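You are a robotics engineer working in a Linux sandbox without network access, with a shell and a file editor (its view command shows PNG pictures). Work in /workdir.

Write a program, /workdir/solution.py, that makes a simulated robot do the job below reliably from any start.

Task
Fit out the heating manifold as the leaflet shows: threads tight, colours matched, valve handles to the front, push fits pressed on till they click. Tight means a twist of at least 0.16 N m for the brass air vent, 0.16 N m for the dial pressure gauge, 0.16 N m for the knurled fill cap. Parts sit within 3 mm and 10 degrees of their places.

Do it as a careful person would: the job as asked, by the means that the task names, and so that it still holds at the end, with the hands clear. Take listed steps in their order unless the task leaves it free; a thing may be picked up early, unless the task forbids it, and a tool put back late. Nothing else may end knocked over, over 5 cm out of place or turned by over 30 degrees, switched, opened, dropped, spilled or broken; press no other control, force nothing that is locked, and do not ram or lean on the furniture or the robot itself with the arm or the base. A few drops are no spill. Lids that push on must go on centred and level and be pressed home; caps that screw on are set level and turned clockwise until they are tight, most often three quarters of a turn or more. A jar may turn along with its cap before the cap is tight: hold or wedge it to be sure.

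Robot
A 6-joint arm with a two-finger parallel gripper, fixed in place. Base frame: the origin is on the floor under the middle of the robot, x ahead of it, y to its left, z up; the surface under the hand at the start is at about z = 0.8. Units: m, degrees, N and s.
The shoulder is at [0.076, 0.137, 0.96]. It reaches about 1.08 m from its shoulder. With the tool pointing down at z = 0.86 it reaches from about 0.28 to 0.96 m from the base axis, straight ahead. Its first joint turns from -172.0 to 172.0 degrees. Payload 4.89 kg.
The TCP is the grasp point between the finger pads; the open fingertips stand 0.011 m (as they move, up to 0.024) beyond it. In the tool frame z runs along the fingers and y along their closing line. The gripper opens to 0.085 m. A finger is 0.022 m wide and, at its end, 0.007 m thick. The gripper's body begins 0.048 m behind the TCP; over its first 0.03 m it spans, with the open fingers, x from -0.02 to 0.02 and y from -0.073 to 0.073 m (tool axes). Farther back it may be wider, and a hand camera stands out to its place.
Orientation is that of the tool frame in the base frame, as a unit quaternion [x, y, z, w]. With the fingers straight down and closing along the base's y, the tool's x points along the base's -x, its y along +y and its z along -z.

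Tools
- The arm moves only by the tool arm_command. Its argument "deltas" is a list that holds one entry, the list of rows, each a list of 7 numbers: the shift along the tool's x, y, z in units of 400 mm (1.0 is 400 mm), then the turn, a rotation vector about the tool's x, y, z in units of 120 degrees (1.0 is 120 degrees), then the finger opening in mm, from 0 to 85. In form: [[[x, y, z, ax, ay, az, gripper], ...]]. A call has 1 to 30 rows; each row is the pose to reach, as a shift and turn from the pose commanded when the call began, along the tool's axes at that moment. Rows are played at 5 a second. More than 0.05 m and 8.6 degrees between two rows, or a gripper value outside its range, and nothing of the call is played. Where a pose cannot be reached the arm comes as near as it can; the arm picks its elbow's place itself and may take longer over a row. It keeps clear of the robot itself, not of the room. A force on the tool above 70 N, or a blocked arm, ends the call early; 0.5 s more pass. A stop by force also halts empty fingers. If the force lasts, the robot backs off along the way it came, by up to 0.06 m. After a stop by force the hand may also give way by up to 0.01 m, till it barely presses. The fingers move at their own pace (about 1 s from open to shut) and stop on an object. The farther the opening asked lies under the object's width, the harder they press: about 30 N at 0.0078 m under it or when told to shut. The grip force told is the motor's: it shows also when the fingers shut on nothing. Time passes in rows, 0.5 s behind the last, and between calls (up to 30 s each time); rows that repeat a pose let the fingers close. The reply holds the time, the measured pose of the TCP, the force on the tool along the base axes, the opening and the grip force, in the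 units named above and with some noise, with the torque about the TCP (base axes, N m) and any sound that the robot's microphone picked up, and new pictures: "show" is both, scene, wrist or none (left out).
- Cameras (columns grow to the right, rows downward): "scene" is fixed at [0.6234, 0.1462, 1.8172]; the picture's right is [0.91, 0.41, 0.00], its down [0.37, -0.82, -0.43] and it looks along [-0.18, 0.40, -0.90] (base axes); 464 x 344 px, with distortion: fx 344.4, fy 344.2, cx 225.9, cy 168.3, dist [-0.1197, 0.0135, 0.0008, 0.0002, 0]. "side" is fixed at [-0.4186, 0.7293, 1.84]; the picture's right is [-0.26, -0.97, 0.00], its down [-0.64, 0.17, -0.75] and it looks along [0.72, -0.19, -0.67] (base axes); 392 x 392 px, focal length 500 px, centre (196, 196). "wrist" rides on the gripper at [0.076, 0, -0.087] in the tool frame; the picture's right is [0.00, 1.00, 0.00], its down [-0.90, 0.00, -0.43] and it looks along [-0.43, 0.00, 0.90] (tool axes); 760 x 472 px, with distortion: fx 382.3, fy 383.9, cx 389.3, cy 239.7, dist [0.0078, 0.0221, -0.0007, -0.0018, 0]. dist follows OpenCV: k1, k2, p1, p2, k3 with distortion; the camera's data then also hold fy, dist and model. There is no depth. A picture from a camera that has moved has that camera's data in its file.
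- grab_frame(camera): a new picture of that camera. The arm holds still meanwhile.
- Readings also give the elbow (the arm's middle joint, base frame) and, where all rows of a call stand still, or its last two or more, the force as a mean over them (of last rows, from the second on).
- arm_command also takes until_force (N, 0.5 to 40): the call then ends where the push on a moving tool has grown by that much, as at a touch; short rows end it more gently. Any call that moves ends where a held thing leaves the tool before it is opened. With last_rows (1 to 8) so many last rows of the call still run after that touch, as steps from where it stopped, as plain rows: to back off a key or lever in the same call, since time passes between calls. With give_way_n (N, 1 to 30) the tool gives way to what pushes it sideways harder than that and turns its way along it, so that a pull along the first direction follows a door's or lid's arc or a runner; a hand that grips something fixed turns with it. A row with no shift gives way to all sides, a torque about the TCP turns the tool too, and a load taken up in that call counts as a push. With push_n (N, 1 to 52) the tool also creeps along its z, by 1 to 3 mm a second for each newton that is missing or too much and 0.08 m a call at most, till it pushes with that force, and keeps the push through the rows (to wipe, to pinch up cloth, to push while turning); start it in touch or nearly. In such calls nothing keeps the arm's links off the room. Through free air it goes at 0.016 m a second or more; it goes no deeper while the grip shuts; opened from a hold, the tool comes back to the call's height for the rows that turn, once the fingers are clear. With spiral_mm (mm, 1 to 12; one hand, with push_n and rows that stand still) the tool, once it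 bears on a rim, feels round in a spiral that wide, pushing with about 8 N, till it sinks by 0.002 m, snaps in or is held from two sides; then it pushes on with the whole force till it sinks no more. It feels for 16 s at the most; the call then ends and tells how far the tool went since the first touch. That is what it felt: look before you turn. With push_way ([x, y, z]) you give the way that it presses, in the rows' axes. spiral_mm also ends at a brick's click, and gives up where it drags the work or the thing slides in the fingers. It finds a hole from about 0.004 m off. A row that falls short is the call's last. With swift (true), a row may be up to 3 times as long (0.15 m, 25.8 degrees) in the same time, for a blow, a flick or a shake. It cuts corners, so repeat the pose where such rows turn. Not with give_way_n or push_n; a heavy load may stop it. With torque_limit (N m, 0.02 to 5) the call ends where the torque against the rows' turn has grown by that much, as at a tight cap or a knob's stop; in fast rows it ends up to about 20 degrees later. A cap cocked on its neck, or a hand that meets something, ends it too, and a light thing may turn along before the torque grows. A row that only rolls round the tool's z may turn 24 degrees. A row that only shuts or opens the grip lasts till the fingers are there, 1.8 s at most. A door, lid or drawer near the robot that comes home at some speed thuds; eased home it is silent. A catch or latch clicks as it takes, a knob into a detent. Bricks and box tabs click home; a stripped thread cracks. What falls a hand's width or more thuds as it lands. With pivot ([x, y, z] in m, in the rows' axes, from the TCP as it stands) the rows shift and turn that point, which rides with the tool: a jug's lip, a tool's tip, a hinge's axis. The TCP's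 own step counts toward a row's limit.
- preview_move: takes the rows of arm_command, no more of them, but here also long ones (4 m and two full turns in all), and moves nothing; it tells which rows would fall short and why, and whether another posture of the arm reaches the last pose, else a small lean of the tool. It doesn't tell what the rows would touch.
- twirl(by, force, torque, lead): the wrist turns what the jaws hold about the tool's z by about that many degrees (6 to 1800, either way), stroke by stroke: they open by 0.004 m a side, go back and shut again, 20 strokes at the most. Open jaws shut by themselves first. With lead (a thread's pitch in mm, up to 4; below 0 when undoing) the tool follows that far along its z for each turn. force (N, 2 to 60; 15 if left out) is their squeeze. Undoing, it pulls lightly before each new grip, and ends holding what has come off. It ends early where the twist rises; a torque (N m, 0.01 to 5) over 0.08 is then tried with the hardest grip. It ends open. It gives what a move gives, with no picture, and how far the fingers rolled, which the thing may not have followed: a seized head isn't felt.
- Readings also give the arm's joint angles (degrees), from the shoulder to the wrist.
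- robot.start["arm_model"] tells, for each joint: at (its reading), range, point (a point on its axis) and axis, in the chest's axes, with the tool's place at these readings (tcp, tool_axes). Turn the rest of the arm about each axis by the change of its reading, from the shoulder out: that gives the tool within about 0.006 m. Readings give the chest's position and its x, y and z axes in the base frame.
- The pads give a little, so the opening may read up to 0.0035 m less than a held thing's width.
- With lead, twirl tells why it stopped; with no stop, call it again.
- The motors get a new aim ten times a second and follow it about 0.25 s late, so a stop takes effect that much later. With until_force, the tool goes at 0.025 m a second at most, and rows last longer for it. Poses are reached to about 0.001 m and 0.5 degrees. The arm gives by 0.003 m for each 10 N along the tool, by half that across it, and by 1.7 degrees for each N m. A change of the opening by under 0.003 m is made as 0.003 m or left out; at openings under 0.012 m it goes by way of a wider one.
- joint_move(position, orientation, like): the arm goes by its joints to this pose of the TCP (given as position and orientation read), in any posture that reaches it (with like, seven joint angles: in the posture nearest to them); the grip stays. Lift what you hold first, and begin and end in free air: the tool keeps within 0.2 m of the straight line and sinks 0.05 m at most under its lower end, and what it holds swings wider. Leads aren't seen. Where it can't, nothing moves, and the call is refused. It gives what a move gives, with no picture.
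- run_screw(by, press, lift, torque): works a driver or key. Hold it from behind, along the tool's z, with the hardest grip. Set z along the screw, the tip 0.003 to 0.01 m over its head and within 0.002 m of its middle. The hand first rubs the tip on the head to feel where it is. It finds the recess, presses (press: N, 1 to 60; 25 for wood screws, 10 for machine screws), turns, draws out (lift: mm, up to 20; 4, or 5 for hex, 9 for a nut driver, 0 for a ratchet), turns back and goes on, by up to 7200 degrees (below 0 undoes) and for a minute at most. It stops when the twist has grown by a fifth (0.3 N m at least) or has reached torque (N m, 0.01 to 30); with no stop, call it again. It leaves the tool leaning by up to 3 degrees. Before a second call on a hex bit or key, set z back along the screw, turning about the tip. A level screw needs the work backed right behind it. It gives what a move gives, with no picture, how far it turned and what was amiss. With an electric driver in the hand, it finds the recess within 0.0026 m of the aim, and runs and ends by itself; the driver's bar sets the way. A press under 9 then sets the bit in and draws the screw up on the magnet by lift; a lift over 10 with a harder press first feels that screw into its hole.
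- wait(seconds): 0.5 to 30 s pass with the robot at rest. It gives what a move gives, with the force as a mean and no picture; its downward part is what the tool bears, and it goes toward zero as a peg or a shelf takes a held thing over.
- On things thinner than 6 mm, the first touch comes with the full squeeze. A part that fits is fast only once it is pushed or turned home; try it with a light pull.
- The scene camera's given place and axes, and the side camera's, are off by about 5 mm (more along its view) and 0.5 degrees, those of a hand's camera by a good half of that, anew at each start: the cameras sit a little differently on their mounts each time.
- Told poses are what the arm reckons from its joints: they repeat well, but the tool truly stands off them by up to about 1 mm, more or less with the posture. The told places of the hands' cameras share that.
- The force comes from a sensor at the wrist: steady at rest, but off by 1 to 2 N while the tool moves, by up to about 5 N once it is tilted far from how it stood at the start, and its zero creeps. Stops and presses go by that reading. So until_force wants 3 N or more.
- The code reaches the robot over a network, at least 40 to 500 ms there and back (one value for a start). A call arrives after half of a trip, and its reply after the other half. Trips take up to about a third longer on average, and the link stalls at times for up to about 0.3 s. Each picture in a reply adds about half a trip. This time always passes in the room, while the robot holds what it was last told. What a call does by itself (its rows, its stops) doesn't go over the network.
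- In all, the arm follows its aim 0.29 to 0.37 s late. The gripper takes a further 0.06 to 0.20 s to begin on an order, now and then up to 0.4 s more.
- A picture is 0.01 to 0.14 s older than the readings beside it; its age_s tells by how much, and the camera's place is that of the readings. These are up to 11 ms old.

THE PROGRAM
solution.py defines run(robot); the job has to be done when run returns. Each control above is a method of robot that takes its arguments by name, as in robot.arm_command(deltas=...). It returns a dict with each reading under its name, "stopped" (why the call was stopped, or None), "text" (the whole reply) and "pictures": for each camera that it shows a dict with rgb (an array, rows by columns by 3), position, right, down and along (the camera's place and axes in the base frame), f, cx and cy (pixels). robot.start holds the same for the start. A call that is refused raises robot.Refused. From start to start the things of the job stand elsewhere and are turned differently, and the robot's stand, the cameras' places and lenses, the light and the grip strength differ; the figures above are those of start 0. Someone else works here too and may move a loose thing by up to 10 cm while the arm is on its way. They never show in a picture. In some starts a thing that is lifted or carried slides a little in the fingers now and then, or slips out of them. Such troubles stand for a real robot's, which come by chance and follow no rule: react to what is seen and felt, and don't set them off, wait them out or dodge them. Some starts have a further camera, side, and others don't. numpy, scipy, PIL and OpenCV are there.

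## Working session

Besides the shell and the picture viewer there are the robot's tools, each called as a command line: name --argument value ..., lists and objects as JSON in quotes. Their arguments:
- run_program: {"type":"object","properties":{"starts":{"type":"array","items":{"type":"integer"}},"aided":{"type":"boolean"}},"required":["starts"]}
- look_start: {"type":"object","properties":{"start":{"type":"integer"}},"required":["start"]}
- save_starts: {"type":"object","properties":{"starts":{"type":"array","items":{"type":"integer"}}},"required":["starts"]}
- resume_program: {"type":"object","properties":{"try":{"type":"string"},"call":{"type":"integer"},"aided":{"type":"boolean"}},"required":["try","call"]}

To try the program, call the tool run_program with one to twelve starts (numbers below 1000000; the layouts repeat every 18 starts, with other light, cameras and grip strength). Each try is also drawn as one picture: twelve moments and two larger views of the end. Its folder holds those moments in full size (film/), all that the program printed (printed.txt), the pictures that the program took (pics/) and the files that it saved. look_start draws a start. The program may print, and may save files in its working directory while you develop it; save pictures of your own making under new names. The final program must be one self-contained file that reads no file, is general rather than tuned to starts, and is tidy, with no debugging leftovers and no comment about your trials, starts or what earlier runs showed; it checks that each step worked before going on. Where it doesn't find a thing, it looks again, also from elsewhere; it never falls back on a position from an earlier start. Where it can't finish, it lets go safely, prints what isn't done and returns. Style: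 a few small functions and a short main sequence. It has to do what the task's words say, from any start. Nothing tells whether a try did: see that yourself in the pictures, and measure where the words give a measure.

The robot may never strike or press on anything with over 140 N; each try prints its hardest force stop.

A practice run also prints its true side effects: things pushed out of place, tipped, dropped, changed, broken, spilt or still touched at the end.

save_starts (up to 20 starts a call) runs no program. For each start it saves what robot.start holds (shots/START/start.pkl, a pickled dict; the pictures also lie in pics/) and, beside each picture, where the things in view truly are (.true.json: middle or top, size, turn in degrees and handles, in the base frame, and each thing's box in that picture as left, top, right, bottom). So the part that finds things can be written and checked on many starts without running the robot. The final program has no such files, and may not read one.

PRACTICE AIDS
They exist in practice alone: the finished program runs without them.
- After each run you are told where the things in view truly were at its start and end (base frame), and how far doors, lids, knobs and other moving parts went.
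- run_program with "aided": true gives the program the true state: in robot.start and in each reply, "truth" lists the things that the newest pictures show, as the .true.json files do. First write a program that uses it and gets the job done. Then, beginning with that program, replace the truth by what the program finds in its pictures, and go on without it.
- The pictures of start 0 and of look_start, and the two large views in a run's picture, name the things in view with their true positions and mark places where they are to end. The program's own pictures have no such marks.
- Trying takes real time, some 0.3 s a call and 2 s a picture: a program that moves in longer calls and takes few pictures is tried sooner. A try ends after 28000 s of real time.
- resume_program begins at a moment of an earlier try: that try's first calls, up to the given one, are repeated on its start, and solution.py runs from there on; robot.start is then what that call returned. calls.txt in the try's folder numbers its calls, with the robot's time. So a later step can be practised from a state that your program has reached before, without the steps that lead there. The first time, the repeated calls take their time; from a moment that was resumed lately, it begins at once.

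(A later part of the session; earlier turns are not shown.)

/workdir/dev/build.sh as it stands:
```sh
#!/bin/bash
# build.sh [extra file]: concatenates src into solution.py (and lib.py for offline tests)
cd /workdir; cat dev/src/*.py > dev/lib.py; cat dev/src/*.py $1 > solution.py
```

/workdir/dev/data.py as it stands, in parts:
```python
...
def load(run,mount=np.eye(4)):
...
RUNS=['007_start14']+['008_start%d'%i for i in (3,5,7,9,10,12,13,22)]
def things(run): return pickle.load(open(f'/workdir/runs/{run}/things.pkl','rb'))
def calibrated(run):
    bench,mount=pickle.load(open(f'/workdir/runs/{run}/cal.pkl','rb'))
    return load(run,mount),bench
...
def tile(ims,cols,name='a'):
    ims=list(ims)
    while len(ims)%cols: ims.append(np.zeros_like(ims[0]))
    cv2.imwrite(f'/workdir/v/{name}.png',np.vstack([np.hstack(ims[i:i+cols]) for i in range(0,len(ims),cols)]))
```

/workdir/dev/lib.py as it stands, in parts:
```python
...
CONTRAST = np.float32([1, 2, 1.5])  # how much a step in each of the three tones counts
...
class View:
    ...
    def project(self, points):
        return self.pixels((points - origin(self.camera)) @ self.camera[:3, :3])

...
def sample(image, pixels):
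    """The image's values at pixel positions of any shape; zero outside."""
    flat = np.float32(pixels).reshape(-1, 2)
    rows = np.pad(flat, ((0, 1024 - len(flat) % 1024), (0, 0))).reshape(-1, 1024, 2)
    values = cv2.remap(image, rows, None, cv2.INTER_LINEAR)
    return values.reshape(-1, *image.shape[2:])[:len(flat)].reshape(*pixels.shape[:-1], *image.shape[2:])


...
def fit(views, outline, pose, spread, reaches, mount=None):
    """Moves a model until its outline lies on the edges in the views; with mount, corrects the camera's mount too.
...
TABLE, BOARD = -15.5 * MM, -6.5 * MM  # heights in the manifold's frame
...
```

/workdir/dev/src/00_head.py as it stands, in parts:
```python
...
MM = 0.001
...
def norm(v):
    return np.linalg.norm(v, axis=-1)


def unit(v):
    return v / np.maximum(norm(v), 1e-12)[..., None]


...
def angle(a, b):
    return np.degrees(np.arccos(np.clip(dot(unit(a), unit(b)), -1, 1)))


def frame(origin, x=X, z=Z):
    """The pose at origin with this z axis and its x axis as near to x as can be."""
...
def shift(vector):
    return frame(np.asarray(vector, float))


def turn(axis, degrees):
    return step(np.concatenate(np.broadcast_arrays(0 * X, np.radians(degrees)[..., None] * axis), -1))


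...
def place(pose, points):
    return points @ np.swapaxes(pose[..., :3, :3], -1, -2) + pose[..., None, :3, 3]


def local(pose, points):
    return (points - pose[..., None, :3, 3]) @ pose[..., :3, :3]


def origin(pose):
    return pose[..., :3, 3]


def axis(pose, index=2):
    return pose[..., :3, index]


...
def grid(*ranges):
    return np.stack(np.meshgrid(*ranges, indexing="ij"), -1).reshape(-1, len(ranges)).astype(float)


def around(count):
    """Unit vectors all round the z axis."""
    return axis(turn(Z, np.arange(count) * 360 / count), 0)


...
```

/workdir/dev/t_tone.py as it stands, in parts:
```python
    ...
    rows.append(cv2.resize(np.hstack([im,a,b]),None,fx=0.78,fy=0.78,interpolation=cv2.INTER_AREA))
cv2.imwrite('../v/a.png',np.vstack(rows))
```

View /workdir/v/a.png

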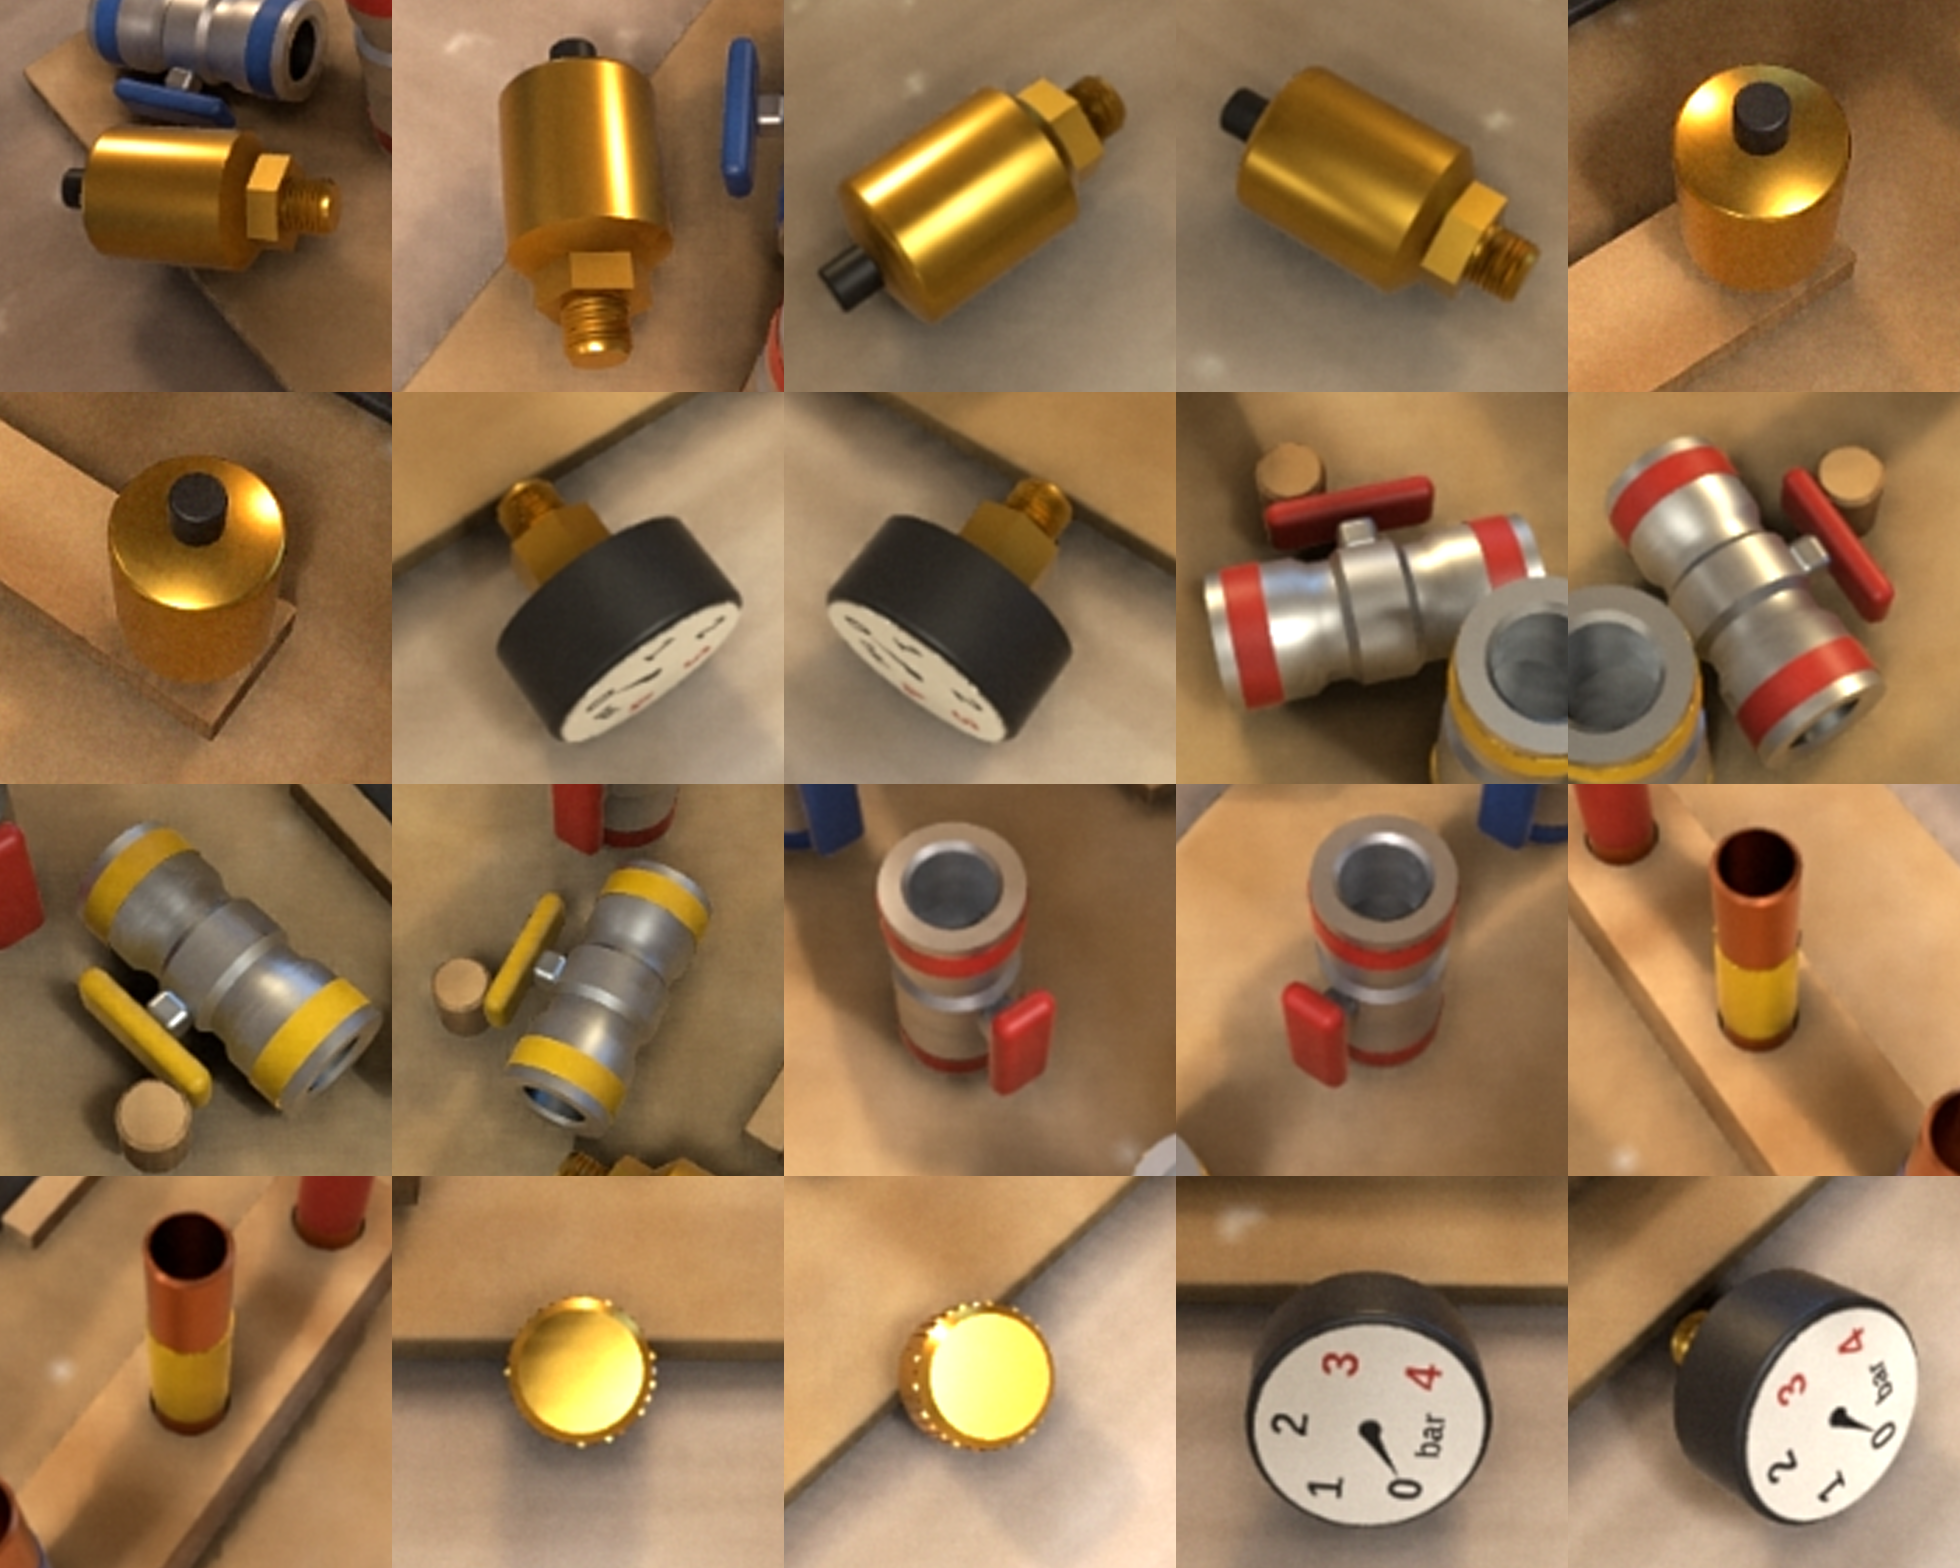

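```bash
cd /workdir/dev; cat > src/40_parts.py <<'E'


# ---------------------------------------------------------------- the parts

class Shape:
    """A turned part. Its profile runs from foot to top: height and radius in mm, and the material that follows.

    A valve's handle is a box, given by its middle and half its size.
    """

    def __init__(self, profile, handle=None):
        self.profile, self.handle = np.array([row[:2] for row in profile]) * MM, handle
        self.length, self.radius = self.profile.max(0)
        spots = []
        for start, end, row in zip(self.profile, self.profile[1:], profile):
            count = int(norm(end - start) / 0.0025) + 1
            spots += [(*start + (end - start) * (k + 0.5) / count, *unit(end - start), norm(end - start) / count, row[2])
                      for k in range(count)]
        *columns, materials = zip(*spots)
        self.spots = np.array(columns)  # height, radius, slope along z and outward, length
        height, radius, rise, spread, length = self.spots
        area = np.cumsum(radius * length)
        picks = np.searchsorted(area, np.linspace(0, area[-1], 242)[1:-1])
        outward = axis(turn(Z, np.arange(len(picks)) * 137.5), 0)
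        self.skin = outward * radius[picks, None] + np.outer(height[picks], Z)
        self.normals = outward * rise[picks, None] - np.outer(spread[picks], Z)
        self.materials = np.array(materials)[picks]
        if handle is not None:
            faces = np.repeat([X, -X, Y, -Y], 12, 0)
            across = np.tile(grid([0], [0], np.linspace(-0.9, 0.9, 12)), (4, 1))
            self.skin = np.vstack([self.skin, handle[0] + handle[1] * (faces + across)])
            self.normals, self.materials = np.vstack([self.normals, faces]), np.r_[self.materials, [handle[2]] * 48]

    def contains(self, points, margin):
        """Whether points lie in the part when that is made so much thicker."""
        height, radii = points[..., 2], self.profile[1:-1]
        inside = norm(points[..., :2]) < np.interp(height, *radii.T) + margin
        inside &= abs(height - self.length / 2) < self.length / 2 + margin
        if self.handle is not None:
            inside |= (abs(points - self.handle[0]) < self.handle[1] + margin).all(-1)
        return inside

    def outline(self, eye):
        """Points and tangents on the rims and the silhouette that show from the eye."""
        rims = self.profile[1:-1]
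        points = [(around(24) * rims[:, 1, None, None] + Z * rims[:, 0, None, None]).reshape(-1, 3)]
        tangents = [np.tile(np.cross(Z, around(24)), (len(rims), 1))]
        height, radius, rise, spread, _ = self.spots[:, self.spots[2] > 0.3]
        cosine = (radius + spread / rise * (eye[2] - height)) / max(norm(eye[:2]), 1e-6)
        for side in (1, -1):
            bearing = np.arctan2(eye[1], eye[0]) + side * np.arccos(np.clip(cosine, -1, 1))
            outward = np.stack([np.cos(bearing), np.sin(bearing), 0 * bearing], -1)
            points.append((outward * radius[:, None] + np.outer(height, Z))[abs(cosine) < 1])
            tangents.append((outward * spread[:, None] + np.outer(rise, Z))[abs(cosine) < 1])
        if self.handle is not None:
            for index, count in ((1, 3), (2, 10)):
                ranges = [np.linspace(-0.7, 0.7, count) if k == index else (-1, 1) for k in range(3)]
                points.append(self.handle[0] + self.handle[1] * grid(*ranges))
                tangents.append(np.tile(np.eye(3)[index], (4 * count, 1)))
        points, tangents = np.vstack(points), np.vstack(tangents)
        rays = points + unit(eye - points) * np.array([1, 2, 4, 7, 11, 16, 23, 32])[:, None, None] * MM
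        shown = ~self.contains(rays, -0.15 * MM).any(0)
        return points[shown], tangents[shown]


VENT = Shape([(0, 0, "brass"), (0, 5.8, "brass"), (10.5, 5.8, "brass"), (10.5, 10, "brass"), (18, 10, "brass"),
              (22, 16, "brass"), (54, 16, "brass"), (60, 4.5, "black"), (67, 4.5, "black"), (67, 0, "")])
GAUGE = Shape([(0, 0, "brass"), (0, 5.8, "brass"), (10.5, 5.8, "brass"), (10.5, 9.5, "brass"), (24, 9.5, "black"),
               (24, 22, "black"), (43, 22, "black"), (44, 20.5, "white"), (44, 0, "")])
FILL_CAP = Shape([(0, 0, "brass"), (0, 13.2, "brass"), (15, 13.2, "brass"), (17, 11.3, "brass"), (17, 0, "")])
CAP = Shape([(0, 0, "black"), (0, 7.8, "grey"), (0, 12, "grey"), (5, 12.5, "white"), (22.5, 12.5, "white"),
             (26, 9.5, "white"), (26, 0, "")])


def valve(colour):
    return Shape([(0, 0, "grey"), (0, 8, "steel"), (0, 12, "steel"), (3, 13, colour), (10, 13, "steel"),
                  (25, 11, "steel"), (35, 11, "steel"), (50, 13, colour), (57, 13, "steel"), (60, 12, "steel"),
                  (60, 8, "grey"), (60, 0, "")], (np.array([22.5, 0, 25]) * MM, np.array([2.5, 6, 17]) * MM, colour))


def tail(colour):
    return Shape([(0, 0, "black"), (0, 7.5, "copper"), (34, 7.5, colour), (62, 7.5, "copper"), (90, 7.5, "black"),
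                  (90, 0, "")])
E
./build.sh; cat > inst.py <<'E'
# instances with truth-based start poses, fitted on close-ups
from data import *
def shape_of(n):
    c=n.split()[0]
    return VENT if 'vent' in n else GAUGE if 'gauge' in n else FILL_CAP if 'fill' in n else CAP if 'cap' in n else valve(c) if 'valve' in n else tail(c) if 'tail' in n else None
def close_views(V,t):
    c=np.array(t['centre'])
    return [v for v in V if v.tag==t['name'] and norm(v.project(c)-v.centre)<40]
if __name__=='__main__':
    out={}
    for run in RUNS:
        V,bench=calibrated(run)
        for t in things(run)[1]:
            S=shape_of(t['name'])
            if S is None: continue
            c=np.array(t['centre']); cv=close_views(V,t)
            sv=sorted([v for v in V if v.tag in('survey','cal') and sample(v.free,v.project(c))],key=lambda v:norm(origin(v.camera)-c))[:4]
            mid=np.array([0.006 if S.handle else 0,0,S.length/2])
            if t['tilt']==0: H=[frame(c,-axis(bench,1))@shift(-mid)]
            else:
                H=[shift(c)@turn(Z,a)@turn(Y,t['tilt'])@turn(Z,r)@shift(-mid) for a in range(0,360,15) for r in ((90,-90) if S.handle else (0,))]
            sp=np.array([.005,.005,.005,.2,.2,.3 if S.handle else 1e-9])
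            R=[fit(cv+sv[:2],S.outline,h,sp,[5,4,3]) for h in H]
            p=max(R,key=lambda r:r[2])[0]
            p,_,s=fit(cv+sv,S.outline,p,sp,[3,3,2,2])
            print(run,t['name'],len(cv),t['tilt'],'sup %.2f'%s,'tilt %.1f'%angle(axis(p),Z),(place(p,mid[None])[0]-c)*1e3,flush=True)
            out[run,t['name'],tuple(c)]=(p,t)
    pickle.dump(out,open('inst.pkl','wb'))
E
time python inst.py > inst.txt; grep -v " 0 0 sup" inst.txt | cut -c5- | awk '{$1=$1};1' | head -90
```

```text
Traceback (most recent call last):
  File "/workdir/dev/inst.py", line 17, in <module>
    sv=sorted([v for v in V if v.tag in('survey','cal') and sample(v.free,v.project(c))],key=lambda v:norm(origin(v.camera)-c))[:4]
                                                            ~~~~~~^^^^^^^^^^^^^^^^^^^^^
  File "/workdir/dev/lib.py", line 209, in sample
    return values.reshape(-1, *image.shape[2:])[:len(flat)].reshape(*pixels.shape[:-1], *image.shape[2:])
           ~~~~~~~~~~~~~~~~~~~~~~~~~~~~~~~~~~~~~~~~~~~~~~~~~~~~~~~~^^^^^^^^^^^^^^^^^^^^^^^^^^^^^^^^^^^^^^
TypeError: reshape() takes exactly 1 argument (0 given)

real	0m2.264s
user	0m1.698s
sys	0m0.513s
```

```bash
cd /workdir/dev; sed -i 's/\[:len(flat)\].reshape(\*pixels.shape\[:-1\], \*image.shape\[2:\])/[:len(flat)].reshape(pixels.shape[:-1] + image.shape[2:])/' src/20_view.py; ./build.sh; time python inst.py > inst.txt; grep -v " 0 0 sup" inst.txt | cut -c5- | awk '{$1=$1};1' | sed 's/push fit //' | head -90
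```

```text
start14 brass air vent 3 90 sup 0.48 tilt 89.6 [-0.821 1.443 -0.698]
start14 dial pressure gauge 3 57 sup 0.58 tilt 57.5 [-0.363 0.944 -1.166]
start14 knurled fill cap 3 27 sup 0.79 tilt 25.6 [-0.909 0.909 0.029]
start14 red valve 3 0 sup 0.41 tilt 1.5 [-0.373 0.507 0.574]
start14 yellow banded pipe tail 3 0 sup 0.39 tilt 1.3 [-0.307 0.7 0.955]
start14 white cap 3 0 sup 0.70 tilt 0.5 [-0.546 0.896 0.238]
start14 white cap 3 0 sup 0.73 tilt 0.6 [-0.189 1.361 0.2 ]
start14 white cap 3 90 sup 0.60 tilt 91.5 [-0.681 1.487 -0.125]
start3 brass air vent 2 90 sup 0.44 tilt 89.8 [ 0.495 0.655 -0.264]
start3 dial pressure gauge 2 92 sup 0.43 tilt 92.7 [ 0.204 0.721 -0.165]
start3 knurled fill cap 2 0 sup 0.55 tilt 0.8 [0.629 0.839 1.26 ]
start3 red valve 2 90 sup 0.40 tilt 88.9 [-0.49 -0.763 1.206]
start3 yellow banded pipe tail 2 0 sup 0.35 tilt 1.5 [-0.23 0.106 -2.549]
start3 white cap 2 0 sup 0.67 tilt 0.6 [1.114 0.89 0.918]
start3 white cap 2 0 sup 0.68 tilt 0.5 [0.86 0.928 0.771]
start3 white cap 2 0 sup 0.63 tilt 0.6 [0.702 0.754 0.256]
start5 brass air vent 2 0 sup 0.69 tilt 1.1 [ 0.986 1.164 -0.135]
start5 dial pressure gauge 2 0 sup 0.76 tilt 0.8 [0.837 0.851 0.13 ]
start5 knurled fill cap 2 0 sup 0.72 tilt 1.5 [0.668 0.433 0.635]
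start5 red valve 2 0 sup 0.46 tilt 0.2 [ 0.052 0.496 -0.298]
start5 yellow banded pipe tail 2 0 sup 0.49 tilt 1.0 [ 0.138 0.648 -0.963]
start5 white cap 2 90 sup 0.55 tilt 93.1 [0.341 0.888 0.757]
start5 white cap 2 0 sup 0.76 tilt 0.4 [0.697 1.021 0.861]
start5 white cap 2 90 sup 0.53 tilt 91.6 [0.826 0.165 0.438]
start7 brass air vent 2 90 sup 0.43 tilt 90.8 [ 0.536 -0.556 -0.14 ]
start7 dial pressure gauge 2 0 sup 0.72 tilt 0.7 [ 0.259 -0.315 0.62 ]
start7 knurled fill cap 2 0 sup 0.67 tilt 0.9 [0.117 0.089 0.676]
start7 red valve 2 0 sup 0.50 tilt 0.3 [0.659 0.349 0.697]
start7 yellow banded pipe tail 2 0 sup 0.39 tilt 1.9 [-0.409 -0.326 -1.663]
start7 white cap 2 0 sup 0.71 tilt 1.4 [0.723 0.942 0.812]
start7 white cap 2 0 sup 0.72 tilt 0.8 [0.762 0.197 0.848]
start7 white cap 2 0 sup 0.69 tilt 0.9 [0.756 0.611 0.369]
start9 brass air vent 2 90 sup 0.46 tilt 88.0 [ 0.321 0.037 -0.013]
start9 dial pressure gauge 2 0 sup 0.75 tilt 1.6 [ 0.522 0.65 -0.088]
start9 knurled fill cap 2 0 sup 0.81 tilt 1.9 [0.649 0.776 0.421]
start9 red valve 2 0 sup 0.44 tilt 0.1 [ 0.492 0.756 -0.856]
start9 yellow banded pipe tail 2 0 sup 0.42 tilt 1.2 [0.477 0.027 0.861]
start9 white cap 2 0 sup 0.74 tilt 0.3 [ 0.541 -0.159 0.659]
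start9 white cap 2 88 sup 0.55 tilt 89.9 [0.569 0.173 0.531]
start9 white cap 2 0 sup 0.74 tilt 0.6 [-0.179 0.7 0.591]
start10 brass air vent 2 90 sup 0.50 tilt 89.3 [-0.397 0.034 -0.932]
start10 dial pressure gauge 2 92 sup 0.55 tilt 88.7 [-0.629 1.084 -0.535]
start10 knurled fill cap 2 0 sup 0.69 tilt 2.1 [-1.348 -0.785 -0.071]
start10 red valve 2 0 sup 0.45 tilt 0.3 [-0.629 -0.674 -0.646]
start10 yellow banded pipe tail 2 0 sup 0.45 tilt 0.5 [-0.528 -0.081 1.44 ]
start10 white cap 2 0 sup 0.69 tilt 1.3 [-0.191 -0.014 0.337]
start10 white cap 2 0 sup 0.73 tilt 0.6 [-0.927 -0.688 -0.266]
start10 white cap 2 0 sup 0.70 tilt 1.2 [-0.872 -0.394 -0.182]
start12 brass air vent 2 90 sup 0.50 tilt 90.5 [ 0.441 0.33 -0.457]
start12 dial pressure gauge 2 0 sup 0.77 tilt 0.8 [-0.063 1.018 0.417]
start12 knurled fill cap 2 0 sup 0.70 tilt 0.4 [-0.697 0.448 0.279]
start12 red valve 2 0 sup 0.41 tilt 0.4 [ 0.229 0.511 -0.635]
start12 blue valve 2 90 sup 0.45 tilt 90.0 [-0.265 0.365 1.978]
start12 yellow banded pipe tail 2 0 sup 0.43 tilt 1.5 [ 0.186 -0.396 1.38 ]
start12 white cap 2 0 sup 0.63 tilt 1.9 [-0.203 -0.007 0.524]
start12 white cap 2 0 sup 0.73 tilt 0.7 [-0.256 0.118 0.642]
start12 white cap 2 90 sup 0.65 tilt 90.4 [ 0.794 0.034 -0.456]
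start13 brass air vent 2 90 sup 0.65 tilt 89.7 [-0.96 -0.897 -0.758]
start13 dial pressure gauge 2 0 sup 0.65 tilt 0.2 [ 0.075 -1.022 -0.373]
start13 knurled fill cap 2 0 sup 0.70 tilt 0.6 [-1.286 -1.319 0.524]
start13 red valve 2 0 sup 0.46 tilt 2.8 [-0.088 -0.293 -0.218]
start13 yellow valve 2 90 sup 0.35 tilt 87.8 [-0.662 0.041 0.572]
start13 yellow banded pipe tail 2 0 sup 0.44 tilt 0.6 [-0.341 -1.512 2.151]
start13 white cap 2 0 sup 0.70 tilt 0.8 [-0.881 -1.231 0.202]
start13 white cap 2 0 sup 0.67 tilt 0.4 [-1.705 -1.055 1.145]
start13 white cap 2 0 sup 0.72 tilt 0.8 [-1.208 -0.753 0.302]
start22 brass air vent 2 90 sup 0.48 tilt 88.9 [-0.152 0.892 -0.76 ]
start22 dial pressure gauge 2 0 sup 0.75 tilt 0.9 [-0.282 1.705 0.116]
start22 knurled fill cap 2 0 sup 0.72 tilt 0.8 [-0.689 1.643 0.315]
start22 red valve 2 0 sup 0.44 tilt 0.4 [-0.539 0.49 0.849]
start22 yellow banded pipe tail 2 0 sup 0.36 tilt 0.6 [-1.003 0.39 1.222]
start22 white cap 2 0 sup 0.68 tilt 0.4 [-0.909 1.07 0.165]
start22 white cap 2 0 sup 0.72 tilt 0.8 [-0.28 0.925 0.489]
start22 white cap 2 90 sup 0.67 tilt 90.5 [-0.346 0.677 -0.064]
real	0m38.343s
user	0m36.420s
sys	0m1.008s
```

```bash
cd /workdir/dev; cat > prof2.py <<'E'
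from inst import *
I=pickle.load(open('inst.pkl','rb'))
acc={}
for run in RUNS:
    V,bench=calibrated(run)
    for (r,n,c),(p,t) in I.items():
        if r!=run: continue
        S=shape_of(n); key=n.split()[-1]+('F' if 'fill' in n else '')
        cv=close_views(V,t)
        if not cv: continue
        zs=np.arange(-3,S.length/MM+3,0.25)*MM; rs=np.arange(2,S.radius/MM+3,0.25)*MM
        A=acc.setdefault(key,np.zeros((4,len(rs),len(zs)))); acc[key+'S']=S
        for v in cv:
            eye=local(p,origin(v.camera)[None])[0]
            g=np.stack([cv2.Sobel(v.tones,-1,1,0),cv2.Sobel(v.tones,-1,0,1)],-1)/8*CONTRAST[:,None]
            g=g.reshape(*g.shape[:2],6)
            def strength(P,T):
                q=v.project(place(p,P)); a=unit(v.project(place(p,P+T*1e-4))-q); ac=a[...,::-1]*[1,-1]
                gg=np.concatenate([sample(np.ascontiguousarray(g[...,:3]),q),sample(np.ascontiguousarray(g[...,3:]),q)],-1).reshape(*q.shape[:-1],3,2)
                return np.minimum(norm((gg*ac[...,None,:]).sum(-1)),0.25)
            for o in around(24):
                P=rs[:,None,None]*o+zs[None,:,None]*Z
                vis=~S.contains(P+unit(eye-P)*np.array([5,9,16,25])[:,None,None,None]*MM,-1.0*MM).any(0)
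                A[0]+=strength(P,np.cross(Z,o))*vis; A[1]+=vis
            if angle(eye,Z)>50 and angle(eye,Z)<130:
              for side in (1,-1):
                b=np.arctan2(eye[1],eye[0])+side*np.arccos(rs/norm(eye[:2]))
                P=(np.stack([np.cos(b),np.sin(b),0*b],-1)*rs[:,None])[:,None]+zs[None,:,None]*Z
                A[2]+=strength(P,Z); A[3]+=1
rows=[]
for key in [k for k in acc if k[-1]!='S']:
    A=acc[key]; S=acc[key+'S']
    a=A[0]/(A[1]+0.1*A[1].max()); b=A[2]/(A[3]+1e-3)
    im=np.uint8(np.clip(np.stack([b/0.2,a/a.max(),a/a.max()],-1),0,1)**1.5*255)
    im=cv2.resize(im,None,fx=4,fy=4,interpolation=cv2.INTER_CUBIC)
    f=lambda z,r:(int((z+3)*16+2),int((r-2)*16+2))
    cv2.polylines(im,[np.array([f(*x) for x in S.profile/MM])],False,(0,0,255),1)
    for z in range(0,int(S.length/MM)+3,5): cv2.putText(im,str(z),f(z,3),0,0.4,(255,255,255)); cv2.line(im,f(z,2),f(z,2.4),(255,255,255))
    for r in range(5,int(S.radius/MM)+3,5): cv2.putText(im,str(r),f(-3,r),0,0.4,(255,255,255)); cv2.line(im,f(-3,r),f(-2,r),(255,255,255))
    rows.append(np.pad(im,((0,4),(0,1560-im.shape[1]),(0,0))))
cv2.imwrite('../v/a.png',np.vstack(rows))
E
time python prof2.py
```

```text
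real	0m53.520s
user	0m51.967s
sys	0m1.038s
```

View /workdir/v/a.png

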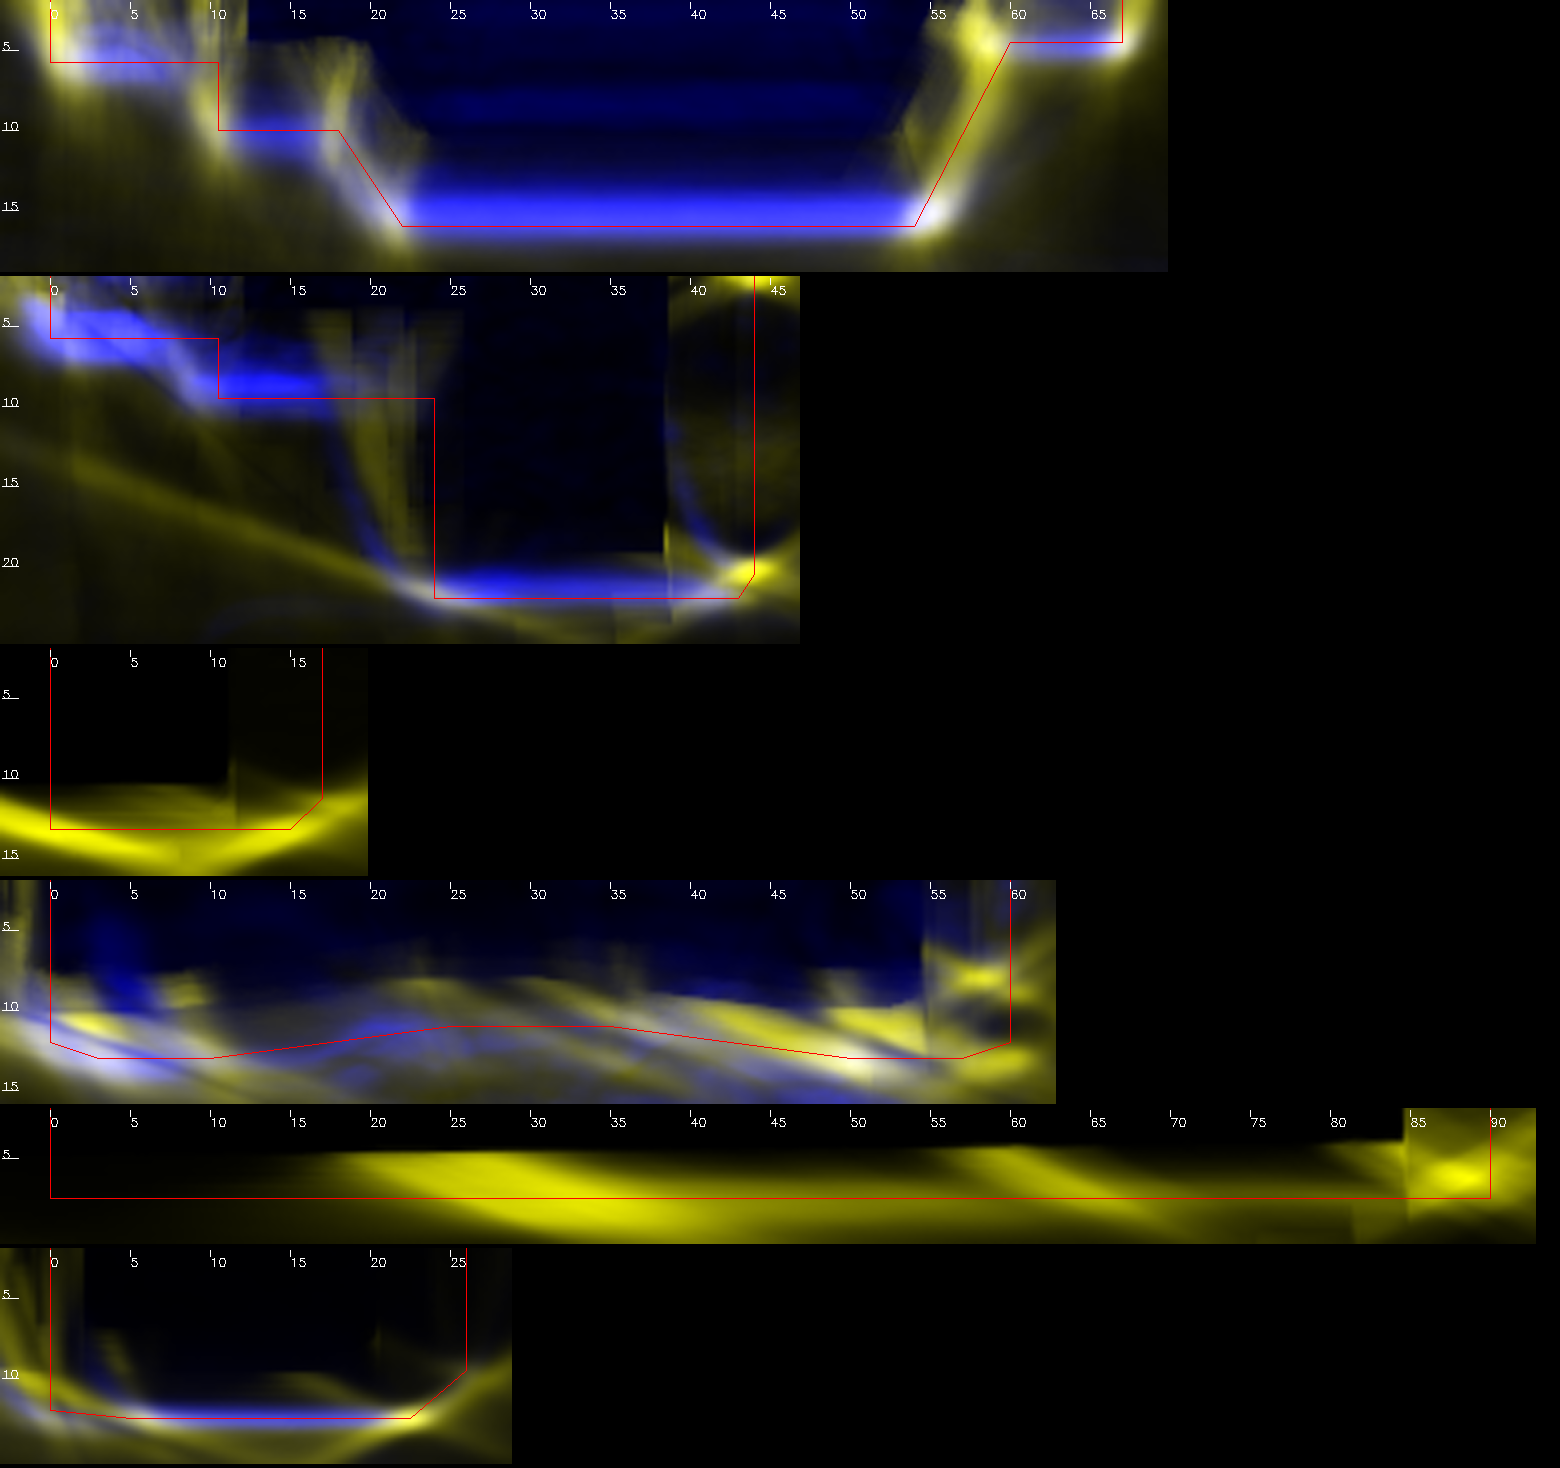

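```bash
cd /workdir/dev; cat > prof3.py <<'E'
from inst import *
I=pickle.load(open('inst.pkl','rb'))
ims=[]
for run in ['008_start3','008_start12','008_start13']:
    V,bench=calibrated(run)
    for (r,n,c),(p,t) in I.items():
        if r!=run or 'valve' not in n or not t['tilt']: continue
        for v in close_views(V,t):
            P=grid(np.arange(-16,30,0.1),[0],np.arange(-4,66,0.1)).reshape(460,700,3)*MM
            im=sample(v.raw,v.project(place(p,P)))[...,::-1].copy()
            f=lambda z,r:(int((z+4)*10),int((r+16)*10))
            S=shape_of(n)
            for s in (1,-1): cv2.polylines(im,[np.array([f(z,s*r) for z,r in S.profile/MM])],False,(0,255,0),1)
            cv2.rectangle(im,f(8,20),f(42,25),(0,255,0))
            for z in range(0,65,5): cv2.putText(im,str(z),f(z,1),0,0.4,(255,255,255)); cv2.line(im,f(z,-1),f(z,1),(255,255,255))
            ims.append(im)
tile(ims,2)
E
python prof3.py
```

```text
(no output)
```

View /workdir/v/a.png

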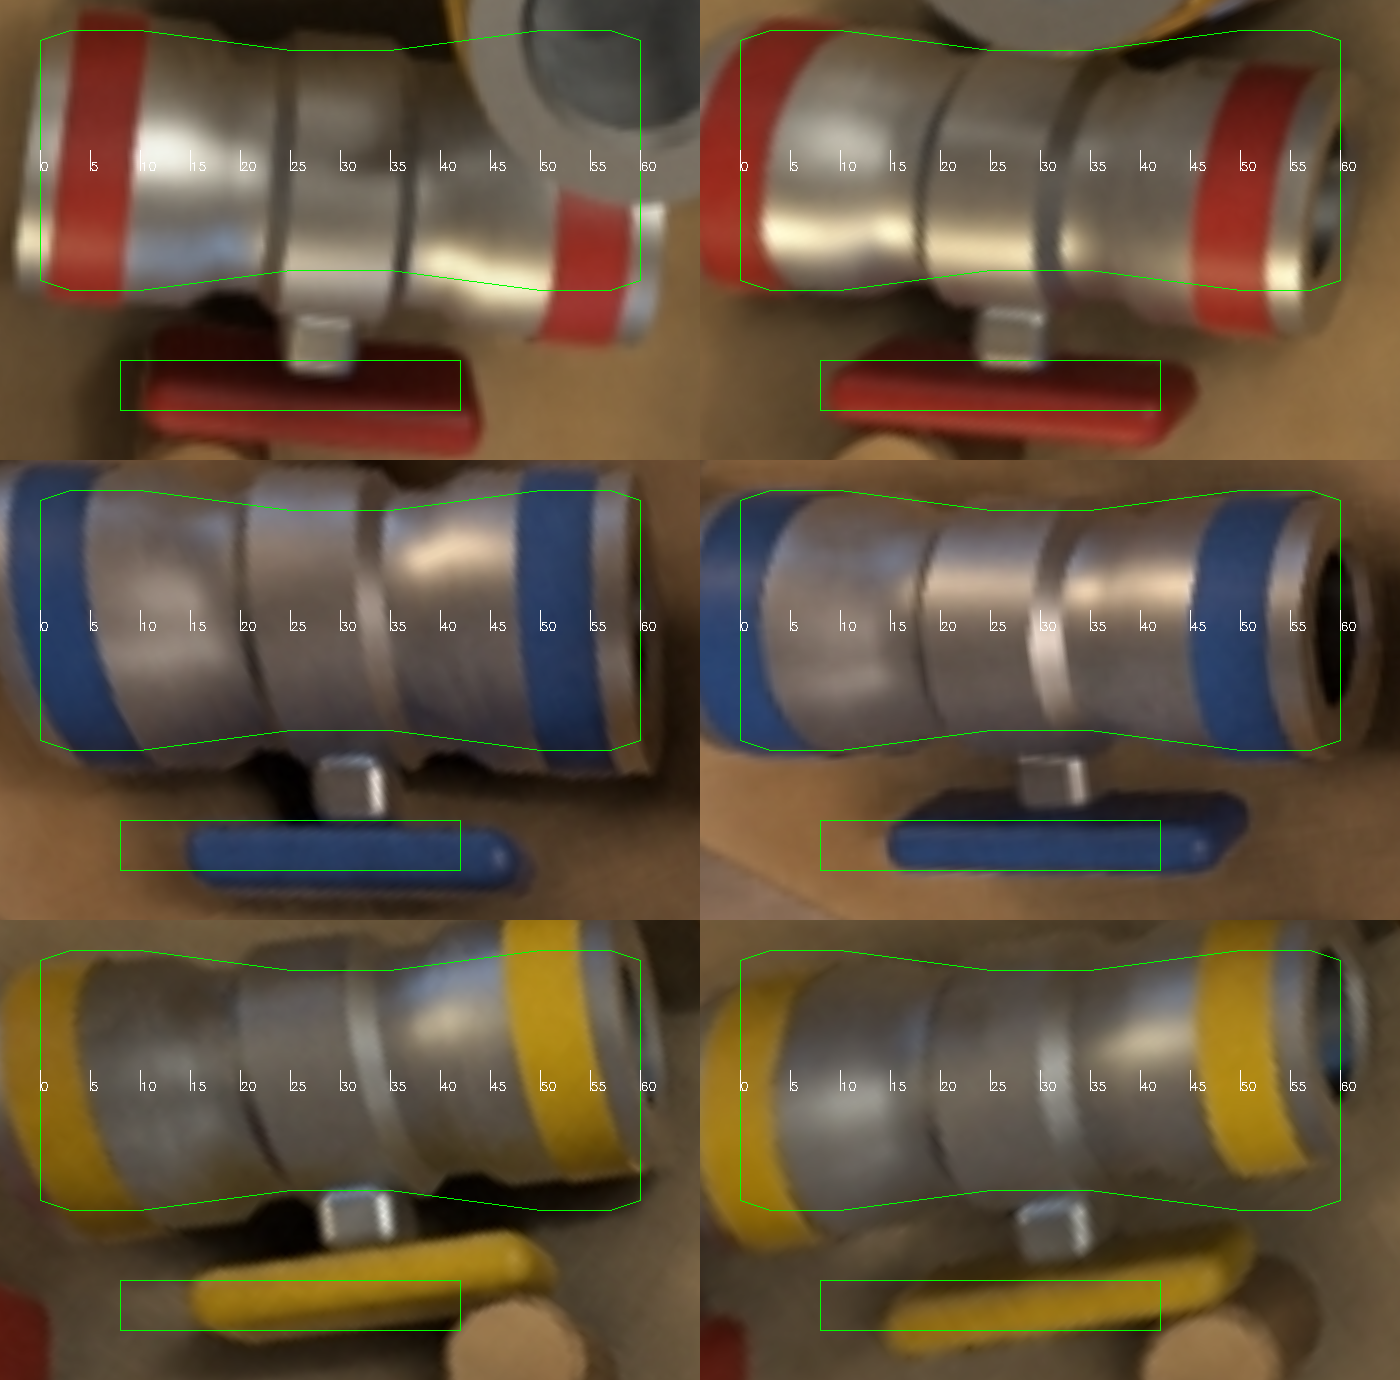

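```bash
cd /workdir/dev; python - <<'E'
import re
s=open('src/40_parts.py').read()
s=s[:s.index('VENT = Shape')]+'''VENT = Shape([(0, 0, "brass"), (0, 5.8, "brass"), (10, 5.8, "brass"), (10, 10.3, "brass"), (18, 10.3, "brass"),
              (22, 15.8, "brass"), (55, 15.8, "brass"), (59.5, 4.7, "black"), (67, 4.7, "black"), (67, 0, "")])
GAUGE = Shape([(0, 0, "brass"), (0, 5.8, "brass"), (10, 5.8, "brass"), (10, 9.3, "brass"), (24, 9.3, "black"),
               (24, 21.8, "black"), (43, 21.8, "black"), (44, 20.4, "white"), (44, 0, "")])
FILL_CAP = Shape([(0, 0, "brass"), (0, 13.2, "brass"), (15, 13.2, "brass"), (17, 11.3, "brass"), (17, 0, "")])
CAP = Shape([(0, 0, "black"), (0, 7.8, "grey"), (0, 12.3, "grey"), (5.5, 12.4, "white"), (22.5, 12.4, "white"),
             (26, 9.7, "white"), (26, 0, "")])


def valve(colour):
    return Shape([(0, 0, "grey"), (0, 8.3, "steel"), (0, 12.7, "steel"), (2.5, 13.2, colour), (9.5, 13.2, "steel"),
                  (23, 11.3, "steel"), (24.5, 13, "steel"), (35.5, 13, "steel"), (37, 11.3, "steel"),
                  (50.5, 13.2, colour), (57.5, 13.2, "steel"), (60, 12.7, "steel"), (60, 8.3, "grey"), (60, 0, "")],
                 (np.array([22.7, 0, 30]) * MM, np.array([2.3, 5.7, 15.7]) * MM, colour))


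def tail(colour):
    return Shape([(0, 0, "black"), (0, 7.5, "copper"), (34, 7.5, colour), (62, 7.5, "copper"), (90, 7.5, "copper"),
                  (90, 6.6, "black"), (90, 0, "")])
'''
open('src/40_parts.py','w').write(s)
E
./build.sh; cat > prof3.py <<'E'
from inst import *
I=pickle.load(open('inst.pkl','rb'))
ims=[]
for run in ['008_start12','008_start7']:
    V,bench=calibrated(run)
    for (r,n,c),(p,t) in I.items():
        if r!=run or not ('tail' in n or 'red push' in n): continue
        c=np.array(t['centre']); S=shape_of(n)
        p=frame(np.r_[place(p,np.array([[0,0,S.length*0.8]]))[0,:2],origin(bench)[2]+BOARD],axis(p,0))
        W=[v for v in V if sample(v.free,v.project(c+np.outer([-.04,0,.04],Z))).all()]
        W.sort(key=lambda v:-np.sin(np.radians(angle(origin(v.camera)-c,Z)))/norm(origin(v.camera)-c))
        for v in W[:2]:
            eye=local(p,origin(v.camera)[None])[0]
            q=p@turn(Z,np.degrees(np.arctan2(eye[1],eye[0])))
            g=grid(np.arange(-12,12,0.2),np.arange(-4,96,0.2)).reshape(120,500,2)*MM
            R=S.radius
            P=np.stack([np.sqrt(np.maximum(R**2-g[...,0]**2,0)),g[...,0],g[...,1]],-1)
            im=cv2.resize(sample(v.raw,v.project(place(q,P)))[...,::-1].copy(),None,fx=1.4,fy=1.4)
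            for z in range(0,95,5): cv2.putText(im,str(z),(int((z+4)*7),12),0,0.35,(255,255,255)); cv2.line(im,(int((z+4)*7),80),(int((z+4)*7),88),(0,255,0))
            ims.append(im)
tile(ims,2)
E
python prof3.py
```

```text
(no output)
```

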